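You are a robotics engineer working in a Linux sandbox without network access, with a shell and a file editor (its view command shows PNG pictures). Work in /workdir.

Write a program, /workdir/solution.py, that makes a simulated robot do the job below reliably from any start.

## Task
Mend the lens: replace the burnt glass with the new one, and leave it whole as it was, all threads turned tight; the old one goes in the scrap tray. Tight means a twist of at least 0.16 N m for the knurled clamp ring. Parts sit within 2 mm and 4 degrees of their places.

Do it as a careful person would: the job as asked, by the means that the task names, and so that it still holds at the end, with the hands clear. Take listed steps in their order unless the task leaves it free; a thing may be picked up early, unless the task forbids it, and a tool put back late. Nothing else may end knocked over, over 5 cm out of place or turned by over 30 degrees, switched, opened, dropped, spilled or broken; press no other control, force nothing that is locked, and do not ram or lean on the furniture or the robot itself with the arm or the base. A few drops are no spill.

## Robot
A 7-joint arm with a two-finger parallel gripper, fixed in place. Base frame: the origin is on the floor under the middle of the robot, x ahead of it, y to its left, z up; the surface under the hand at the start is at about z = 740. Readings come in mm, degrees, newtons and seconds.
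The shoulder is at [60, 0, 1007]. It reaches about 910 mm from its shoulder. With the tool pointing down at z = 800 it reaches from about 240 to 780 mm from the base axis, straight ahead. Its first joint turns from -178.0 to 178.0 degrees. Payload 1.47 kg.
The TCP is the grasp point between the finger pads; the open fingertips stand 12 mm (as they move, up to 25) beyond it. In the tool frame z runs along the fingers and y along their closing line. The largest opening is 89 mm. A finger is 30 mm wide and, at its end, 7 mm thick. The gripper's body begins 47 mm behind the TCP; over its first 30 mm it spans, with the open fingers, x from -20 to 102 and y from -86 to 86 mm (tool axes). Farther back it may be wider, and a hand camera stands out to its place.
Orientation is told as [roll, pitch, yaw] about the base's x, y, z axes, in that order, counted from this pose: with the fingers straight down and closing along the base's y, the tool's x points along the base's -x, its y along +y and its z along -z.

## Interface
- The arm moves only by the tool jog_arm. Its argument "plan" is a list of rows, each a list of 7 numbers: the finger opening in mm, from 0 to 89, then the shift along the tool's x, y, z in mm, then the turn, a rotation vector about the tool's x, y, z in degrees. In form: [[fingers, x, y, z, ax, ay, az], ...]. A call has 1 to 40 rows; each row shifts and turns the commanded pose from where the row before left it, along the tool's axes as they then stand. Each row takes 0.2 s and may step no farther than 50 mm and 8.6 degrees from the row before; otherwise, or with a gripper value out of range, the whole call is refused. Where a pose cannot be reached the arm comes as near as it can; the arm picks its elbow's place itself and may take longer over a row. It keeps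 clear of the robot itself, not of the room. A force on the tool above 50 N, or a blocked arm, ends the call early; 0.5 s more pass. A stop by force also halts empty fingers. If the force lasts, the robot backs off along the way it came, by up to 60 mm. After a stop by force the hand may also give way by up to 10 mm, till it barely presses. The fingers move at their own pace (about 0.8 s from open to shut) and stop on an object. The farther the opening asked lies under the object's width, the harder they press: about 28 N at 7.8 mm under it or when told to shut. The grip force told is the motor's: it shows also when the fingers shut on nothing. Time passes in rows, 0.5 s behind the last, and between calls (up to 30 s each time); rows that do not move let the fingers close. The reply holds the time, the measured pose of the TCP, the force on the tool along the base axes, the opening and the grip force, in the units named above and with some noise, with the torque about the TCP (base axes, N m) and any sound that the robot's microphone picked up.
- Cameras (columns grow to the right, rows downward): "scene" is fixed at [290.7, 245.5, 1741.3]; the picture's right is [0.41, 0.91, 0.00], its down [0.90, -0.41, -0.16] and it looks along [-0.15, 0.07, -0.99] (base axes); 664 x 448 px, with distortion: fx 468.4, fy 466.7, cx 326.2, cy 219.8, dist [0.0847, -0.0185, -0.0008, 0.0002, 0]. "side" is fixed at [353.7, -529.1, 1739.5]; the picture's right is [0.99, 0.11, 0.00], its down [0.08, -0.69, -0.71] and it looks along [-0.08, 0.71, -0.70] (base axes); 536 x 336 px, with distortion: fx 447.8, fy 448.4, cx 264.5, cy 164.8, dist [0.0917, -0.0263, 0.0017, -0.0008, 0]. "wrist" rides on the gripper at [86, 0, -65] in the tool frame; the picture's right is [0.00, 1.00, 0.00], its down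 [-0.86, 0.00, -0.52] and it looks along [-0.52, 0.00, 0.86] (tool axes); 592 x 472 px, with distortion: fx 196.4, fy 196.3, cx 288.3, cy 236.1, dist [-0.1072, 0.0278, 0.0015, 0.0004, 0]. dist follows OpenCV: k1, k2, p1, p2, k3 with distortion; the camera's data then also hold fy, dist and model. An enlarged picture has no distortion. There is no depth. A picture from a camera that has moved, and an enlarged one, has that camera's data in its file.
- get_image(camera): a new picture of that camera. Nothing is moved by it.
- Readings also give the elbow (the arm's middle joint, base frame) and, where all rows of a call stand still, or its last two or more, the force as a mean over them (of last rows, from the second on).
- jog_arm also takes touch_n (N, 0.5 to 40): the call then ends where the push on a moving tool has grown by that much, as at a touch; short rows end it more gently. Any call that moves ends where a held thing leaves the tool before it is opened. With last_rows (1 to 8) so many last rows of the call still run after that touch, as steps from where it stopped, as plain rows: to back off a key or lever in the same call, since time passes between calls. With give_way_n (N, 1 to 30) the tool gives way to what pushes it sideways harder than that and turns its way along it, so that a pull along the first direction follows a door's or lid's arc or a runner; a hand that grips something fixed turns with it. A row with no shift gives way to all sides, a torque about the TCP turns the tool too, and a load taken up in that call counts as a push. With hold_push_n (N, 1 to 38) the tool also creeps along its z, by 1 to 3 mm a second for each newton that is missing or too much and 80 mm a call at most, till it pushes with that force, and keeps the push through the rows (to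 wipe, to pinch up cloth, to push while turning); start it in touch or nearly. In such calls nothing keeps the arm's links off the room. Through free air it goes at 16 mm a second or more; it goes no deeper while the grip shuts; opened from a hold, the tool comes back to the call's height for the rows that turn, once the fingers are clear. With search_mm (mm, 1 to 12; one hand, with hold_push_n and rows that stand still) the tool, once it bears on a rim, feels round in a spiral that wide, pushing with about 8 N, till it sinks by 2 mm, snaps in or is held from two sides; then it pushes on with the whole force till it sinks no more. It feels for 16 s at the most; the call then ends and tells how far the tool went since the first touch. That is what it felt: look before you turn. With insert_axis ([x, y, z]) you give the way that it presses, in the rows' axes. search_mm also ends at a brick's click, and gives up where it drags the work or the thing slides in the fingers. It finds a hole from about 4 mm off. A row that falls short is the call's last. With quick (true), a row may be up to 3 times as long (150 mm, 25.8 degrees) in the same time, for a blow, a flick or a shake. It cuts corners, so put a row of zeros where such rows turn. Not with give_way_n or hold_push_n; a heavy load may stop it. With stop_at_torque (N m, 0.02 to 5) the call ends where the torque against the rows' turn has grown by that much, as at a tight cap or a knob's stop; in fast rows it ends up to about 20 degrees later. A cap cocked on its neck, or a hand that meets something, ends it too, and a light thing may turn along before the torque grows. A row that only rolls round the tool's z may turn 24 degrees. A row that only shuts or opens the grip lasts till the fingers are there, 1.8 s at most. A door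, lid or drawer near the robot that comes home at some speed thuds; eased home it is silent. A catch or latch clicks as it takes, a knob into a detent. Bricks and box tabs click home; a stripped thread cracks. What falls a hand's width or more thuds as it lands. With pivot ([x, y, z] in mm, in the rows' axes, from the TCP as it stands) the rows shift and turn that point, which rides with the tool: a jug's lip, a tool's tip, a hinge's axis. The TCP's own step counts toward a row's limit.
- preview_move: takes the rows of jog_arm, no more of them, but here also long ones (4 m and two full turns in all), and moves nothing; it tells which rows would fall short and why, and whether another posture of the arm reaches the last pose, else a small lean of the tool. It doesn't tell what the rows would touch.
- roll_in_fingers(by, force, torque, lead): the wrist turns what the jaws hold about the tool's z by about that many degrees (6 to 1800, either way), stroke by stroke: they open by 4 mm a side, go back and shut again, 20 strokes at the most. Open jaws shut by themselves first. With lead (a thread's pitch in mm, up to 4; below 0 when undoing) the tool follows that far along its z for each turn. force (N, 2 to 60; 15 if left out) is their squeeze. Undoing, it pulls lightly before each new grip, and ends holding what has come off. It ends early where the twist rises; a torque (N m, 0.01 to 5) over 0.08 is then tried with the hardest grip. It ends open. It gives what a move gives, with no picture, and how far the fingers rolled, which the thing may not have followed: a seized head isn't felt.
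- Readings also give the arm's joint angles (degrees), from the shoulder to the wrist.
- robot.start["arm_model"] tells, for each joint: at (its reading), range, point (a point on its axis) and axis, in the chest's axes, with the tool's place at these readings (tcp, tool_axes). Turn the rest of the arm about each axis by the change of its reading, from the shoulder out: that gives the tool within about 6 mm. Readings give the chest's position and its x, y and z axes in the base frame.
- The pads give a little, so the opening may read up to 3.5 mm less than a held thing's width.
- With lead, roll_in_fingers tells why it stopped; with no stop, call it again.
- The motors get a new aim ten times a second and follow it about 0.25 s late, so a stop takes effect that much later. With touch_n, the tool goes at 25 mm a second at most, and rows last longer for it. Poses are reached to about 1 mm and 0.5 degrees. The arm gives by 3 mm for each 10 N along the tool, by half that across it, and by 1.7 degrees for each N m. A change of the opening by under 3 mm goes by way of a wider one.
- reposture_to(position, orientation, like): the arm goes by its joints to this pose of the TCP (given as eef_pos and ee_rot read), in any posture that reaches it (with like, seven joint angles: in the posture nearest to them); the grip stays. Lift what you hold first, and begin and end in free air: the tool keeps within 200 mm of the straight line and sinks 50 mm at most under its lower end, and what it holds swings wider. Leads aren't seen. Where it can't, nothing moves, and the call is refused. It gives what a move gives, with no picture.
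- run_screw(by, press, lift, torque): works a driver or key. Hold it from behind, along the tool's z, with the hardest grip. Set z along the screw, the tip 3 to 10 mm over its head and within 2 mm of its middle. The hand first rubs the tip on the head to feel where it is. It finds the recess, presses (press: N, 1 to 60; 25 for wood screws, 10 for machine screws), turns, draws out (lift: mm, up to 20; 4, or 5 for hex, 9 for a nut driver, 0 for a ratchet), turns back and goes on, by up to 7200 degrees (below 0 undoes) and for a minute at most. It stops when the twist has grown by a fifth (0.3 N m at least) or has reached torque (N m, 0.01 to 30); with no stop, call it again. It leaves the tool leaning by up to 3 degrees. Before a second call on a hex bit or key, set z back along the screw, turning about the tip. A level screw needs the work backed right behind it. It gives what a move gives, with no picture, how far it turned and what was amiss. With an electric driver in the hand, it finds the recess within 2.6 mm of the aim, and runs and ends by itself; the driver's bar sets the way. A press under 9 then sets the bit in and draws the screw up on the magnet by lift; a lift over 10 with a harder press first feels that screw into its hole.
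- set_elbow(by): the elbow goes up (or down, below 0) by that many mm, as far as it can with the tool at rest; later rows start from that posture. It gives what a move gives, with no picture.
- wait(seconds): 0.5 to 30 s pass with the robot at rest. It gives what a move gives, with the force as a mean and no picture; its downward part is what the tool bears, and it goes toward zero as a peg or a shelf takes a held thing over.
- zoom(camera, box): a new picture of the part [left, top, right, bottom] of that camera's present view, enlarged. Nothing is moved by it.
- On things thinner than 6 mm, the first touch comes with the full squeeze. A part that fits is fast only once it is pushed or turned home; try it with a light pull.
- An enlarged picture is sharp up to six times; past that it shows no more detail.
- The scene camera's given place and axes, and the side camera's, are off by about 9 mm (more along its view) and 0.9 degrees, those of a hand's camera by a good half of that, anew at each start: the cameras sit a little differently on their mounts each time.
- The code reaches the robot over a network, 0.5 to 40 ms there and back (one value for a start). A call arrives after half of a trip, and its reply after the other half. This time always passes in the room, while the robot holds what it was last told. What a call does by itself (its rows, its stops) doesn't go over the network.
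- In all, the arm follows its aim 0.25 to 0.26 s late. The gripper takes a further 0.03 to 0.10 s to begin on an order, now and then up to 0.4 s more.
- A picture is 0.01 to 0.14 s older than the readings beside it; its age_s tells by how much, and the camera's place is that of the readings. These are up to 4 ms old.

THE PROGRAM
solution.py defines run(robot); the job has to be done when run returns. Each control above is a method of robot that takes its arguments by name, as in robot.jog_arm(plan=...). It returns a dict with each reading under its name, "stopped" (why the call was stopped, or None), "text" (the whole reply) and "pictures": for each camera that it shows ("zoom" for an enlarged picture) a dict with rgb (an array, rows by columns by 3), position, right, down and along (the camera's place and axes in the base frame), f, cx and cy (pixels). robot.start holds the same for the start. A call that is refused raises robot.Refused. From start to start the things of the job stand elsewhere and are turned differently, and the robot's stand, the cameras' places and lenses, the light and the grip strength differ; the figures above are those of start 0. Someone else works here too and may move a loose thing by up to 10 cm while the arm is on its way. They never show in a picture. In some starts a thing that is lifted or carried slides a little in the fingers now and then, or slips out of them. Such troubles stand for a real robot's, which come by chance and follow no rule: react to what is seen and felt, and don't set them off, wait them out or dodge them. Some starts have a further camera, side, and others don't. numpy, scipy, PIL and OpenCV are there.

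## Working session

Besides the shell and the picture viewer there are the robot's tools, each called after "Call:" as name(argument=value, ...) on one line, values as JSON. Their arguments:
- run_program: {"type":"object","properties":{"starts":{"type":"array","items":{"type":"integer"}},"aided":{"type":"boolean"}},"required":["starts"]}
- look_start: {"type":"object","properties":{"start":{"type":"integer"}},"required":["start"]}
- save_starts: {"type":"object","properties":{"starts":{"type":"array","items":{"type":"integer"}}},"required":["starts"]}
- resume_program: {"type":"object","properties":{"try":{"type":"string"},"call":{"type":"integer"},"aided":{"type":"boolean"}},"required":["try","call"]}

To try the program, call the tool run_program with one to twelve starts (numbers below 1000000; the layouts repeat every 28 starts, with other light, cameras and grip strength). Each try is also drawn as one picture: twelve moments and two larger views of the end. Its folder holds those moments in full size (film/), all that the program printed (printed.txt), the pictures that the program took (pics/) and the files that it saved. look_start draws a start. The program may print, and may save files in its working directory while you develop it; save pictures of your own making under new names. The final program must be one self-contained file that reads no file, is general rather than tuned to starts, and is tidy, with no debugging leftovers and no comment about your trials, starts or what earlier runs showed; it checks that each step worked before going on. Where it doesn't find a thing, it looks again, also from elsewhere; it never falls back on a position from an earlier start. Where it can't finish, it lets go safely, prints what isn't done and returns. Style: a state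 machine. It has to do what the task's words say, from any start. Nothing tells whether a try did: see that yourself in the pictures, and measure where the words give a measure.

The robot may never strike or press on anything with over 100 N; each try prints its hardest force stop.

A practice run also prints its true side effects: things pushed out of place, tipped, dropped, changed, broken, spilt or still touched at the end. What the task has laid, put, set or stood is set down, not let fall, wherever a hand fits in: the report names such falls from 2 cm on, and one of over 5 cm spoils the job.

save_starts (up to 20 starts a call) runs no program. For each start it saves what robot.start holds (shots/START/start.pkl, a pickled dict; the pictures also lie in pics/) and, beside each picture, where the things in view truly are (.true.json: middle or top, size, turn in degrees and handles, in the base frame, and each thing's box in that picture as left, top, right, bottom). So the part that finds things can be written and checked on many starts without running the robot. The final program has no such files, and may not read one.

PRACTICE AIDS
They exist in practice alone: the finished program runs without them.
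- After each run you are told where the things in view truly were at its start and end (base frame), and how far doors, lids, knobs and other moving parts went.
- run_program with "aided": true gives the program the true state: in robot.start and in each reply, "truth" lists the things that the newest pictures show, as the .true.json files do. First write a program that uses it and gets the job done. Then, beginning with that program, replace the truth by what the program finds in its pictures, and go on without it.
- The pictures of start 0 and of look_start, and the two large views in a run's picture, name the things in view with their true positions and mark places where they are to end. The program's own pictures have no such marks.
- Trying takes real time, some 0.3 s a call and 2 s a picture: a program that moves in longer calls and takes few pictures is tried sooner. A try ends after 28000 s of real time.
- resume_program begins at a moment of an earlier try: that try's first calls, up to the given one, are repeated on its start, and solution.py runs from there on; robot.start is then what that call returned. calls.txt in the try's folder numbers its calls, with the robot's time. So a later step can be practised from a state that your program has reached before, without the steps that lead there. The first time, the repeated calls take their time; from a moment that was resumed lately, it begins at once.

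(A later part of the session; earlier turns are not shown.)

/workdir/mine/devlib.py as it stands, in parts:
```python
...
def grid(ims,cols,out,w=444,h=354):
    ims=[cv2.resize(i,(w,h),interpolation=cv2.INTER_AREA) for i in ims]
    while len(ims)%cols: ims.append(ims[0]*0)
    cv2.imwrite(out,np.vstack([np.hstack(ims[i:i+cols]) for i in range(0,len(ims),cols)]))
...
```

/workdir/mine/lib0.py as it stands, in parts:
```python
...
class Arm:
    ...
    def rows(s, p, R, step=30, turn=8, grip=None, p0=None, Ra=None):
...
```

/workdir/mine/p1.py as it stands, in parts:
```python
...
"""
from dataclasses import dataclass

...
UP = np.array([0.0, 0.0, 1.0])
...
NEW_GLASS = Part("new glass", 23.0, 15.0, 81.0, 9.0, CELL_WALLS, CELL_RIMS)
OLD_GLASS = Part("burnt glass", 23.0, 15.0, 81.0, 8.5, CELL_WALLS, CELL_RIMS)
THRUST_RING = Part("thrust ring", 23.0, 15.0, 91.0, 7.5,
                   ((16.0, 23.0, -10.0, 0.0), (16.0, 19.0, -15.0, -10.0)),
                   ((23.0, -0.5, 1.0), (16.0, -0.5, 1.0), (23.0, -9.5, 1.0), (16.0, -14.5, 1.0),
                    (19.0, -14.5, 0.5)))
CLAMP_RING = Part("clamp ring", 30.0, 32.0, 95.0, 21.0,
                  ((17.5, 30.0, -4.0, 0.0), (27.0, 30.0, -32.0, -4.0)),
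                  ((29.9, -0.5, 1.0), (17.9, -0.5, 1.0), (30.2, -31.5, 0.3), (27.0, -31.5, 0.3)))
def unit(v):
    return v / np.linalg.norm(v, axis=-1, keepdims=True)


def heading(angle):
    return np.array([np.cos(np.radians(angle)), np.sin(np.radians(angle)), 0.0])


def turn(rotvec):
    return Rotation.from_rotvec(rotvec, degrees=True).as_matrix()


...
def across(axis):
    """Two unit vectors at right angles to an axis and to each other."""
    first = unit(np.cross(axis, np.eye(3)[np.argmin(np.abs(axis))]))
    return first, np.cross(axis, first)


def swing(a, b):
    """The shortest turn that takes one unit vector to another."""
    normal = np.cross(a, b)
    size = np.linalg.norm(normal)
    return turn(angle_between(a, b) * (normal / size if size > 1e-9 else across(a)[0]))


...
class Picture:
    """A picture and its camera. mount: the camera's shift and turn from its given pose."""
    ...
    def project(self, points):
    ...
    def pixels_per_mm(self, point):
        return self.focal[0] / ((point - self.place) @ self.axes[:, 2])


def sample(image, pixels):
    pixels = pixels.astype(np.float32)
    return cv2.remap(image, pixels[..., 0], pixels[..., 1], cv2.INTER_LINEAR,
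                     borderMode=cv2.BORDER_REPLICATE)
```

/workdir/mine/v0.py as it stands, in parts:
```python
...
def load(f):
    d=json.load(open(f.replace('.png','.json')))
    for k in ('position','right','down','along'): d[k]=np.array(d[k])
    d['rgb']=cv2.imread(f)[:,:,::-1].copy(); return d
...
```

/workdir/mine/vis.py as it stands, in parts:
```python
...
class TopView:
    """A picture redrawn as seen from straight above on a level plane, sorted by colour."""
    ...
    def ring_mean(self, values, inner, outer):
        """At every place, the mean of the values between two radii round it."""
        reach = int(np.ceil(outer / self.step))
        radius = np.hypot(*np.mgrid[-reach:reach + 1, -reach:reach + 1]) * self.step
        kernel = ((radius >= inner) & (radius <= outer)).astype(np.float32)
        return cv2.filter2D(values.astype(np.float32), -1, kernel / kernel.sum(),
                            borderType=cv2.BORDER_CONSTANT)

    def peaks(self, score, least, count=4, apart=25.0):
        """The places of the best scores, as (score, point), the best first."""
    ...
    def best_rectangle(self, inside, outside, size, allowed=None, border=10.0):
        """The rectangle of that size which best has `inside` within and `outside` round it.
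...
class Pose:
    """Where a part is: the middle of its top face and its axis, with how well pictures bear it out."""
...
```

View /workdir/mine/a.png

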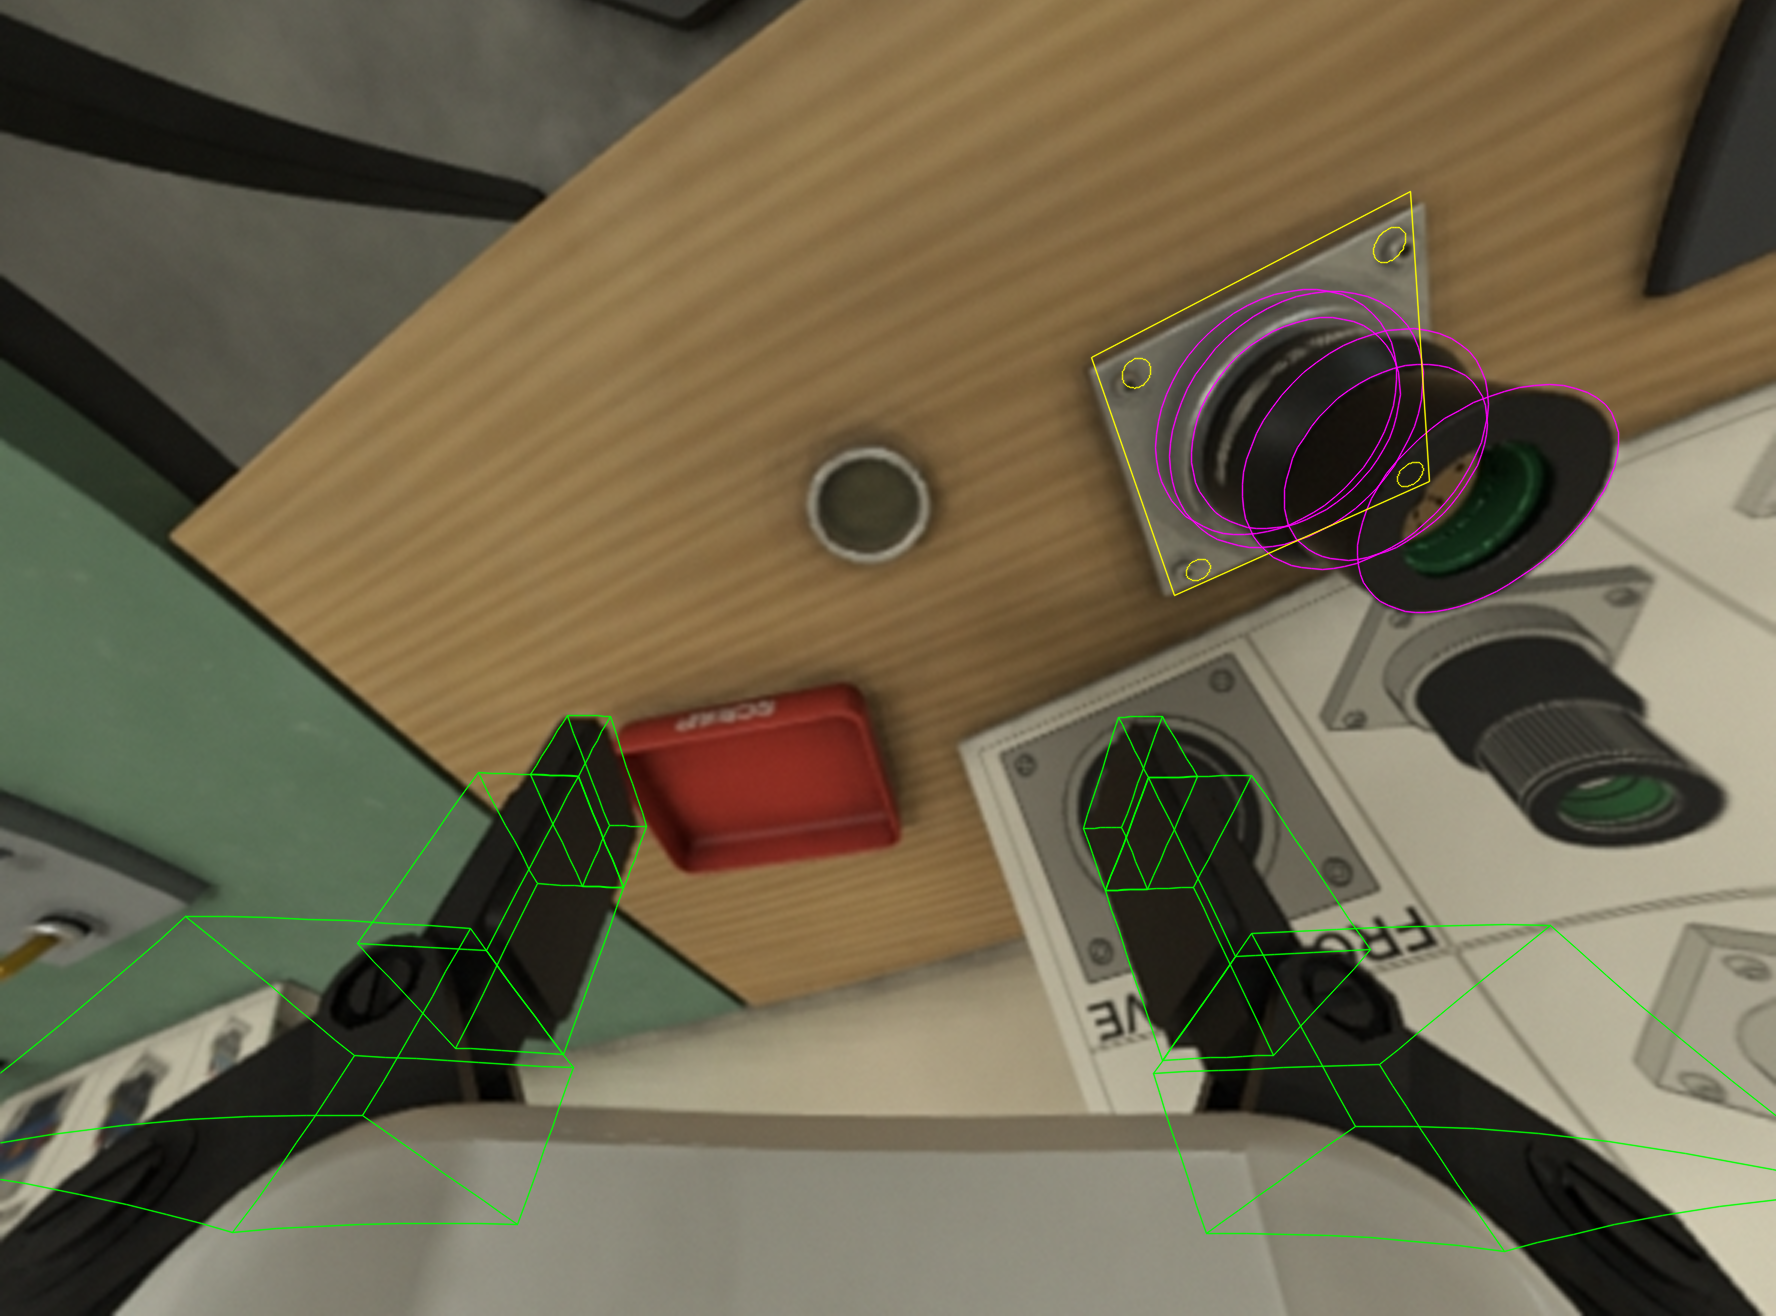

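```bash
cd /workdir; cat > mine/p3.py <<'EOF'


# ---------------------------------------------------------------------------- the arm

POINTING_DOWN = np.diag([-1.0, 1.0, -1.0])
CAMERA_PLACE = np.array([86.3, 0.0, -65.4])
CAMERA_AXES = np.array([[0, 1, 0], [-0.856, 0, -0.517], [-0.517, 0, 0.856]]).T
WIDEST = 89.0
YAW_RANGE = (-330.0, -25.0)   # the hand's yaw that the last joint allows, from the arm's own heading


def tip_length(opening):
    """How far the fingertips stand beyond the TCP."""
    return np.interp(opening, [0, 30, 46, 60, 70, 89], [24.5, 25.3, 23.8, 21.4, 18.9, 12.5])


@lru_cache(maxsize=None)
def hand_blocks(opening):
    """The hand as blocks of points in the tool frame: fingers, links, body and camera."""
    gap, tip = opening / 2, tip_length(opening)
    fingers = [((-15, gap, tip - 14), (15, gap + 7.5, tip), 4),
               ((-15, gap, tip - 38), (15, gap + 14, tip - 14), 7),
               ((-19, gap - 3, -47), (19, gap + 28, tip - 38), 10),
               ((-20, gap - 10, -100), (20, gap / 2 + 64, -47), 14)]
    mirrored = [((low[0], -high[1], low[2]), (high[0], -low[1], high[2]), step) for low, high, step in fingers]
    body = [((-40, -62, -230), (40, 62, -68), 25), ((60, -20, -110), (104, 20, -47), 15)]
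    return [np.stack(np.meshgrid(*(np.linspace(a, b, int((b - a) / step) + 2) for a, b in zip(low, high))),
                     -1).reshape(-1, 3) for low, high, step in fingers + mirrored + body]


def part_points(part, pose):
    """Points all over a part's outside."""
    first, second = across(pose.axis)
    theta = np.linspace(0, 2 * np.pi, 24, endpoint=False)[:, None]
    spokes = np.cos(theta) * first + np.sin(theta) * second
    return np.concatenate([pose.centre + z * pose.axis + r * spokes
                           for inner, outer, low, high in part.walls for r in (inner, outer) for z in (low, high)])


def hand_axes(yaw, lean=np.eye(3)):
    return turn(yaw * UP) @ lean @ POINTING_DOWN


class Halt(Exception):
    """The job cannot go on."""


class Dropped(Exception):
    """The part in hand has left the fingers."""


class Arm:
    """Moves the hand in the base frame and takes its pictures."""

    def __init__(self, robot):
        self.robot = robot
        model = robot.start["arm_model"]
        joints, tcp = np.array(model["point"]), np.array(model["tcp"])
        self.shoulder = np.array(robot.start["chest position"]) + joints[1]
        self.span = np.linalg.norm(joints[3] - joints[1]) + np.linalg.norm(joints[5] - joints[3])
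        self.wrist_back = abs((joints[5] - tcp) @ model["axis"][6])
        self.wrist_aside = np.sqrt(np.sum((joints[5] - tcp) ** 2) - self.wrist_back ** 2)
        self.camera = robot.start["pictures"]["wrist"]
        self.mount = np.zeros(6)
        self.opening = WIDEST
        self.held = None     # the part in the fingers
        self.hold = None     # its pose in the tool frame
        self.read(robot.start)

    def read(self, reply):
        self.reply = reply
        self.place = np.array(reply["eef_pos"], float)
        self.axes = Rotation.from_euler("xyz", reply["ee_rot"], degrees=True).as_matrix() @ POINTING_DOWN
        self.force = np.array(reply.get("mean force", reply["contact_force"]), float)
        return reply

    def bearing(self, place):
        return np.degrees(np.arctan2(place[1] - self.shoulder[1], place[0] - self.shoulder[0]))

    def split(self, place, axes, near=-180.0):
        """A tool orientation as a yaw, on the turn nearest `near` from the arm's heading, and a lean."""
        level = swing(-axes[:, 2], UP) @ axes
        yaw = np.degrees(np.arctan2(-level[1, 0], -level[0, 0]))
        yaw += 360 * np.round((self.bearing(place) + near - yaw) / 360)
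        return yaw, turn(-yaw * UP) @ axes @ POINTING_DOWN

    @property
    def yaw(self):
        return self.split(self.place, self.axes, -180 - self.reply["joint angles"][6])[0]

    def yaws(self, place, step=15.0):
        """The yaws that the hand can take at a place, the nearest to its present one first."""
        low, high = self.bearing(place) + np.array(YAW_RANGE)
        yaws = self.yaw + step * np.arange(-int(360 / step), int(360 / step) + 1)
        return sorted(yaws[(yaws >= low) & (yaws <= high)], key=lambda yaw: abs(yaw - self.yaw))

    def spare_reach(self, place, axes):
        """By how much the arm is longer than a tool pose needs."""
        along = axes[:, 2]
        inward = self.shoulder - (place - self.wrist_back * along)
        aside = unit(inward - (inward @ along) * along)
        return self.span - 4 - np.linalg.norm(inward - self.wrist_aside * aside)

    def line(self, start, end, stride=30.0, sweep=8.0):
        """The tool poses from one (place, axes) to another, never turning through the wrist's stop."""
        here = np.allclose(start[1], self.axes)
        yaw0, lean0 = self.split(*start, self.yaw - self.bearing(start[0]) if here else -180.0)
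        yaw1, lean1 = self.split(*end)
        tilt = Rotation.from_matrix(lean0.T @ lean1).as_rotvec(degrees=True)
        count = int(max(np.linalg.norm(end[0] - start[0]) / stride,
                        (abs(yaw1 - yaw0) + np.linalg.norm(tilt)) / sweep)) + 1
        return [(start[0] + s * (end[0] - start[0]), hand_axes(yaw0 + s * (yaw1 - yaw0), lean0 @ turn(s * tilt)))
                for s in np.arange(1, count + 1) / count]

    def jog(self, rows, **options):
        """Runs rows of shift and turn at the present opening. Gives the reason if they were stopped."""
        for first in range(0, len(rows), 40):
            plan = [[float(self.opening), *map(float, row)] for row in rows[first:first + 40]]
            stopped = self.read(self.robot.jog_arm(plan=plan, **options))["stopped"]
            if self.held is not None and not self.grips(self.held):
                self.held = None
                raise Dropped()
            if stopped:
                return stopped
        return None

    def follow(self, poses, rest=0, **options):
        rows, (place, axes) = [], (self.place, self.axes)
        for next_place, next_axes in poses:
            rotvec = Rotation.from_matrix(axes.T @ next_axes).as_rotvec(degrees=True)
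            rows.append(np.concatenate([axes.T @ (next_place - place), rotvec]))
            place, axes = next_place, next_axes
        return self.jog(rows + [np.zeros(6)] * rest, **options)

    def move(self, place, axes=None, stride=30.0, **options):
        end = (place, self.axes if axes is None else axes)
        return self.follow(self.line((self.place, self.axes), end, stride), **options)

    def settle(self, place, axes, within=0.45):
        """Moves to a pose and corrects until the fingertips are that near to their aim."""
        for _ in range(6):
            self.move(place, axes, stride=10)
            miss = self.place - place + 30 * (self.axes[:, 2] - axes[:, 2])
            if np.linalg.norm(miss[:2]) < within and abs(miss[2]) < 2 * within:
                break

    def feel(self, shift, force=3.0, stride=1.0):
        """Moves by a shift until the hand meets something. Tells whether it did."""
        count = int(np.linalg.norm(shift) / stride) + 1
        return self.jog([np.append(self.axes.T @ shift / count, np.zeros(3))] * count, touch_n=force) is not None

    def set_opening(self, opening):
        self.held = None
        self.opening = min(opening, WIDEST)
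        self.jog([np.zeros(6)] * 2)

    def grips(self, part):
        return -4 < self.reply["grip_width"] - 2 * part.radius < 3 and self.reply["grip_force"] > 5

    def close_on(self, part, pose):
        """Shuts the fingers on a part at that pose. Tells whether they hold it."""
        self.opening = 0.0
        self.jog([np.zeros(6)] * 4)
        if self.grips(part):
            self.held = part
            self.note_hold(pose)
        return self.held is not None

    def note_hold(self, pose):
        self.hold = Pose(self.axes.T @ (pose.centre - self.place), self.axes.T @ pose.axis)

    def held_pose(self):
        return Pose(self.place + self.axes @ self.hold.centre, self.axes @ self.hold.axis)

    def pose_to_hold_at(self, centre, yaw, axis=UP):
        """The tool pose that has the part in hand at that centre and axis."""
        axes = swing(hand_axes(yaw) @ self.hold.axis, axis) @ hand_axes(yaw)
        return centre - axes @ self.hold.centre, axes

    def points(self, place, axes, opening=None):
        """Points all over the hand at a tool pose."""
        width = self.reply["grip_width"] if opening is None else opening
        return place + np.concatenate(hand_blocks(round(width))) @ axes.T

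    def load_points(self, place, axes):
        return part_points(self.held, Pose(place + axes @ self.hold.centre, axes @ self.hold.axis))

    def anchored(self, data):
        """A hand camera picture, placed by the TCP reading so that both tell of the same frame."""
        axes = np.array([data["right"], data["down"], data["along"]]).T
        return Picture({**data, "position": self.place + axes @ CAMERA_AXES.T @ CAMERA_PLACE}, self.mount)

    def wide(self):
        """A whole picture from the hand, and the mask of what the hand and its load cover in it."""
        picture = self.anchored(self.robot.get_image(camera="wrist")["pictures"]["wrist"])
        blocks = [self.place + block @ self.axes.T for block in hand_blocks(round(self.reply["grip_width"]))[:-1]]
        if self.held is not None:
            blocks.append(self.load_points(self.place, self.axes))
        mask = np.zeros(picture.rgb.shape[:2], np.uint8)
        for block in blocks:
            ahead = block[(block - picture.place) @ picture.axes[:, 2] > 10]
            if len(ahead) > 2:
                cv2.fillConvexPoly(mask, cv2.convexHull(picture.project(ahead).astype(np.int32)), 255)
        return picture, cv2.dilate(mask, np.ones((9, 9), np.uint8))

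    def zoom(self, point, radius):
        """An enlarged picture of what lies within a radius of a point."""
        right, down, along = (self.axes @ CAMERA_AXES).T
        view = self.anchored({**self.camera, "right": right, "down": down, "along": along})
        half = view.size / view.size[1] * max(radius * view.pixels_per_mm(point), view.size[1] / 12)
        half = np.minimum(half, view.size / 2)
        middle = np.clip(view.project(point), half, view.size - half)
        box = [int(value) for value in (*(middle - half), *(middle + half))]
        return self.anchored(self.robot.zoom(camera="wrist", box=box)["pictures"]["zoom"])


# ---------------------------------------------------------------------------- the bench

PLATE_SIZE, PLATE_TOP = (110.0, 110.0), 8.0
PAD_SIZE, PAD_TOP = (80.0, 80.0), 8.0
TRAY_SIZE, TRAY_TOP, TRAY_FLOOR = (130.0, 100.0), 25.0, 4.0
CARD_LENGTH, CARD_TOP, CARD_DEPTH, CARD_LEAN = 420.0, 265.0, 195.0, 26.0
BARREL = ((46.0, 22.0), (38.0, 56.0), (33.0, 63.0), (27.0, 71.0))   # radius and top of each step
COLLAR_TOP = BARREL[-1][1]
MAP_HALF = 480.0


@dataclass
class Rectangle:
    middle: np.ndarray
    angle: float
    size: tuple

    def local(self, points):
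        return (points - self.middle) @ np.stack([heading(self.angle), heading(self.angle + 90)], 1)

    def outside(self, points):
        """How far points lie outside of it, seen from above; below zero within."""
        return (np.abs(self.local(points)) - np.array(self.size) / 2).max(-1)


class Bench:
    """What is known to stand on the bench."""

    def __init__(self, top):
        self.z = top[2] - CLAMP_RING.seat
        self.lens = np.array([top[0], top[1], self.z])
        self.plate = self.card = self.tray = self.pad = None
        self.parts = {part: self.seat(part) for part in (OLD_GLASS, THRUST_RING, CLAMP_RING)}
        self.grid = self.bare = None

    def seat(self, part):
        return Pose(self.lens + part.seat * UP, UP)

    def view(self, picture, hidden=None, height=0.0):
        return TopView(picture, self.lens, MAP_HALF, self.z + height, hidden=hidden)

    def update(self, picture, hidden):
        """Adds what a wide picture shows of the bare bench and of the large things on it."""
        view = self.view(picture, hidden)
        self.grid = view.points
        self.bare = view.wood if self.bare is None else self.bare | view.wood
        self.card = self.spot_card(view) or self.card
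        view = self.view(picture, hidden, PLATE_TOP)
        from_lens = np.linalg.norm((view.points - self.lens)[..., :2], axis=-1)
        if self.plate is None:
            score, _, angle = view.best_rectangle(view.grey, view.wood, PLATE_SIZE, from_lens < 3)
            self.plate = Rectangle(self.lens, angle, PLATE_SIZE) if score > 1.1 else None
        on_bench = self.before_card(view.points) & (from_lens > 70)
        score, middle, angle = view.best_rectangle(view.dark & view.grey, view.wood, PAD_SIZE, on_bench)
        if score > 1.5:
            self.pad = Rectangle(middle, angle, PAD_SIZE)
        self.update_tray(picture, hidden)

    def update_tray(self, picture, hidden):
        """Looks for the red tray. Tells whether the picture shows it."""
        view = self.view(picture, hidden, TRAY_TOP - 3)
        unknown = 0.5 * ~view.seen
        score, middle, angle = view.best_rectangle(view.red + unknown, (view.seen & ~view.red) + unknown,
                                                   TRAY_SIZE, view.ring_mean(view.red, 0, 70) > 0.2)
        if score > 1.45:
            self.tray = Rectangle(middle, angle, TRAY_SIZE)
        return score > 1.45

    def spot_card(self, view):
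        """The instruction card's ground plan, from the line where its white foot meets the wood."""
        paper = (view.grey & (view.bright > 0)).astype(np.float32)
        wood = view.wood.astype(np.float32)
        along, behind = np.meshgrid(np.arange(-380, 381, 4.0), np.arange(40, 190, 2.0))
        best = (0.5, None)
        for angle in np.arange(0, 360, 1.5):
            points = self.lens + behind[..., None] * heading(angle) + along[..., None] * heading(angle + 90)
            cells = (points - view.points[0, 0])[..., :2] / view.step
            foot = sample(paper, cells)[3:] * sample(wood, cells)[:-3]
            score = cv2.blur(foot, (int(CARD_LENGTH / 4), 1), borderType=cv2.BORDER_CONSTANT)
            score = score[:-1] + score[1:]
            row, column = np.unravel_index(score.argmax(), score.shape)
            if score[row, column] > best[0]:
                middle = points[row + 2, column] + CARD_DEPTH / 2 * heading(angle)
                best = (score[row, column], Rectangle(middle, angle, (CARD_DEPTH, CARD_LENGTH)))
        return best[1]

    def before_card(self, points):
        """Which points are neither under the card nor in the strip where it shows in pictures."""
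        if self.card is None:
            return np.ones(points.shape[:-1], bool)
        behind, aside = np.moveaxis(self.card.local(points), -1, 0)
        behind = behind + CARD_DEPTH / 2
        return (behind < 0) | (np.abs(aside) > CARD_LENGTH / 2 + 0.5 * behind)

    def clearance(self, points, skip=(), ground=True):
        """The least distance from the points to anything on the bench but the parts to skip."""
        z = points[:, 2] - self.z
        gaps = [z] if ground else []
        from_lens = np.linalg.norm((points - self.lens)[:, :2], axis=1)
        gaps += [np.maximum(from_lens - radius, z - top) for radius, top in BARREL]
        if self.plate is not None:
            screws = np.linalg.norm(np.abs(self.plate.local(points)) - 44, axis=1) - 5.5
            gaps += [np.maximum(self.plate.outside(points), z - PLATE_TOP), np.maximum(screws, z - PLATE_TOP - 6)]
        if self.pad is not None:
            gaps.append(np.maximum(self.pad.outside(points), z - PAD_TOP))
        if self.tray is not None:
            outside = self.tray.outside(points)
            gaps.append(np.maximum(np.abs(outside + 2) - 2, z - TRAY_TOP))
            gaps += [np.maximum(outside, z - TRAY_FLOOR)] if ground else []
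        if self.card is not None:
            behind = self.card.local(points)[:, 0] + CARD_DEPTH / 2
            slope = np.array([np.sin(np.radians(CARD_LEAN)), -np.cos(np.radians(CARD_LEAN))])
            gaps.append(np.max([z * slope[0] + behind * slope[1], self.card.outside(points), z - CARD_TOP], axis=0) - 4)
        for part, pose in self.parts.items():
            if part not in skip:
                along = (points - pose.centre) @ pose.axis
                aside = np.linalg.norm(points - pose.centre - along[:, None] * pose.axis, axis=1)
                gaps.append(np.maximum(aside - part.radius, np.abs(along + part.height / 2) - part.height / 2))
        return min(gap.min() for gap in gaps)

    def bare_spots(self, part):
        """Places to set a part down: roomy, far from the bench's edge and near the lens. The best first."""
        bare = cv2.morphologyEx(self.bare.astype(np.uint8), cv2.MORPH_CLOSE, np.ones((3, 3), np.uint8))
        bare = cv2.morphologyEx(bare, cv2.MORPH_OPEN, np.ones((5, 5), np.uint8))
        room = 2.0 * cv2.distanceTransform(bare, cv2.DIST_L2, 5)[::5, ::5]
        points = self.grid[::5, ::5]
        for thing in (self.tray, self.pad, self.card):
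            if thing is not None:
                room = np.minimum(room, thing.outside(points))
        for other, pose in self.parts.items():
            if other is not part:
                room = np.minimum(room, np.linalg.norm((points - pose.centre)[..., :2], axis=-1) - other.radius - 15)
        score = np.minimum(room, 75) - 0.2 * np.linalg.norm(points - self.lens, axis=-1)
        roomy = (room > part.radius + 12) & self.before_card(points)
        return points[roomy][np.argsort(-score[roomy])]

    def block(self, point, radius):
        self.bare &= np.linalg.norm((self.grid - point)[..., :2], axis=-1) > radius

    def spot_part(self, part, picture, hidden=None):
        """Places in a wide picture that look like the top of that part, as (score, point)."""
        view = self.view(picture, hidden, part.height + 2)
        if part is THRUST_RING:
            score = 2 * view.ring_mean(view.green, 0, 24)
        elif part is CLAMP_RING:
            score = view.ring_mean(view.dark, 0, 30) - view.ring_mean(view.dark, 45, 52)
            if self.pad is not None:
                score[self.pad.outside(view.points) < -15] *= 0.5
        else:
            rim = view.seen * view.greyness * np.clip(view.bright + 0.6, 0, 0.8) / 0.8
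            score = 2.5 * (view.ring_mean(rim, 19, 23.5) - 0.6 * view.ring_mean(rim, 10, 16)
                           - 0.6 * view.ring_mean(rim, 27, 32))
        score[~self.before_card(view.points)] = 0
        return view.peaks(score, 0.3, apart=40)
EOF
sed -i 's/^from dataclasses import dataclass/from dataclasses import dataclass\nfrom functools import lru_cache/' mine/p1.py
cat mine/p1.py mine/p2.py mine/p3.py > mine/vis.py
cat > /tmp/t.py <<'EOF'
import sys,pickle,glob,json,time; sys.path.insert(0,'mine')
import vis as S
from vis import *
from devlib import *
np.set_printoptions(suppress=True,precision=1,linewidth=200)
for f in sorted(glob.glob('runs/009*/data.pkl')):
    d=pickle.load(open(f,'rb')); L=d['L']; T={t['name']:t for t in d['log'][0]['truth']}
    b=Bench(L)
    for e in [e for e in d['log'] if e['tag'] in ('survey','wide')]:
        pic=Picture(anchored(e),d['mount'])
        mask=np.zeros(pic.rgb.shape[:2],np.uint8)
        for block in hand_blocks(89)[:-1]:
            block=e['p']+block@e['R'].T
            ahead = block[(block - pic.place) @ pic.axes[:, 2] > 10]
            if len(ahead)>2: cv2.fillConvexPoly(mask, cv2.convexHull(pic.project(ahead).astype(np.int32)), 255)
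        b.card=b.tray=b.pad=b.plate=None
        t0=time.time(); b.update(pic,mask); dt=time.time()-t0
        def err(r,n,mod): return 'None' if r is None else f"{(r.middle-T[n]['centre'])[:2]} {(r.angle-T[n]['yaw']+45)%mod-45:.0f}"
        G=np.array(T['new glass']['centre'])
        print(f[14:16],e['tag'],'card',err(b.card,'lens leaflet',90),'tray',err(b.tray,'scrap tray',180),'pad',err(b.pad,'rubber pad',90),'plate',b.plate and b.plate.angle,
          'glass',' '.join(f'{s:.2f}@{np.linalg.norm((p-G)[:2]):.0f}' for s,p in b.spot_part(NEW_GLASS,pic,mask)),round(dt,1),(b.bare_spots(CLAMP_RING)[0]-b.lens)@np.array([heading(45),heading(135)]).T)
EOF
python3 /tmp/t.py
```

```text
28 survey card [-2.8  3.9] 1 tray [ 3.1 -0.1] 2 pad [-1.9 -6.1] 0 plate 48.0 glass 1.11@4 0.55@422 0.44@241 0.39@250 15.3 [-113.1  -99. ]
28 wide card [-4.4  8. ] 1 tray [-8.9  7.9] 2 pad [-1.9 -4.1] 0 plate 48.0 glass 1.15@2 0.52@415 0.45@442 0.45@241 14.9 [-113.1  -99. ]
29 survey card [ 3.7 -1.4] 0 tray [-0.3 -0.7] 0 pad [-1.3 -3.7] 0 plate 48.0 glass 0.62@1 0.54@779 0.46@824 0.45@91 15.3 [-120.2    7.1]
29 wide card [ 8.  -2.8] 0 tray [-0.3 -0.7] 0 pad [ 0.7 -1.7] 0 plate 42.0 glass 0.76@1 0.47@709 0.47@89 0.43@124 15.3 [-120.2    7.1]
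33 survey card [-0.7  3.9] -2 tray [-3.8 -0.4] -1 pad [ 0.2 -2.4] 0 plate 48.0 glass 0.45@237 0.42@255 0.33@2 14.9 [-120.2    7.1]
33 wide card [-0.7  3.9] -2 tray [-1.8 -4.4] -1 pad [ 0.2 -2.4] 0 plate 48.0 glass 0.53@3 0.47@235 0.39@254 0.35@231 15.0 [-120.2   -7.1]
34 survey card [2.7 1.4] -2 tray [-22.1   7. ] 90 pad [ 1.9 -2. ] 0 plate 42.0 glass 1.44@3 0.49@307 0.46@314 0.42@317 15.4 [-120.2   -7.1]
34 wide card [-0.2  4.2] -2 tray [-4.1 -9. ] 6 pad [1.9 0. ] 0 plate 42.0 glass 1.47@4 0.50@356 0.46@297 0.43@316 15.2 [-120.2   -7.1]
35 survey card [1.6 1.8] -0 tray [-0.8 -2.3] -1 pad [ 2.2 -2.3] -1 plate 42.0 glass 1.27@1 0.43@642 0.39@40 0.31@703 18.4 [ -14.1 -141.4]
35 wide card [1.6 1.8] -0 tray [-0.8 -4.3] 2 pad [ 0.2 -0.3] -1 plate 42.0 glass 1.17@2 0.40@495 0.38@40 0.37@666 15.6 [ -14.1 -141.4]
37 survey card [2.2 5. ] -2 tray [ 0.4 -3.7] -1 pad [ 2.4 -1.7] -1 plate 48.0 glass 1.13@1 0.43@40 0.39@46 15.5 [   0.  -141.4]
37 wide card [ 8.  -0.5] -2 tray [ 2.4 -3.7] -1 pad [ 0.4 -1.7] -1 plate 42.0 glass 1.81@1 0.49@44 0.48@41 0.32@202 15.6 [   0.  -141.4]
40 survey card [ 5.  -1.7] 0 tray [-0.6 -2.7] 2 pad [-1.6 -3.7] 0 plate 48.0 glass 1.37@6 0.45@121 0.40@121 0.32@637 15.0 [-120.2    7.1]
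40 wide card [0.7 5.3] 0 tray [ 1.4 -2.7] -1 pad [ 0.4 -1.7] 0 plate 48.0 glass 1.58@4 0.45@121 0.43@122 0.39@769 16.2 [-120.2   -7.1]
41 survey card [1.  6.5] 1 tray [2.1 1.9] -1 pad [ 1.1 -2.1] 1 plate 48.0 glass 1.56@1 0.44@612 0.36@581 0.34@726 18.7 [-120.2    7.1]
41 wide card [-3.3  7.5] 1 tray [0.1 1.9] -1 pad [ 1.1 -2.1] 1 plate 48.0 glass 1.81@3 0.40@619 0.34@600 0.34@644 16.0 [-120.2    7.1]
```

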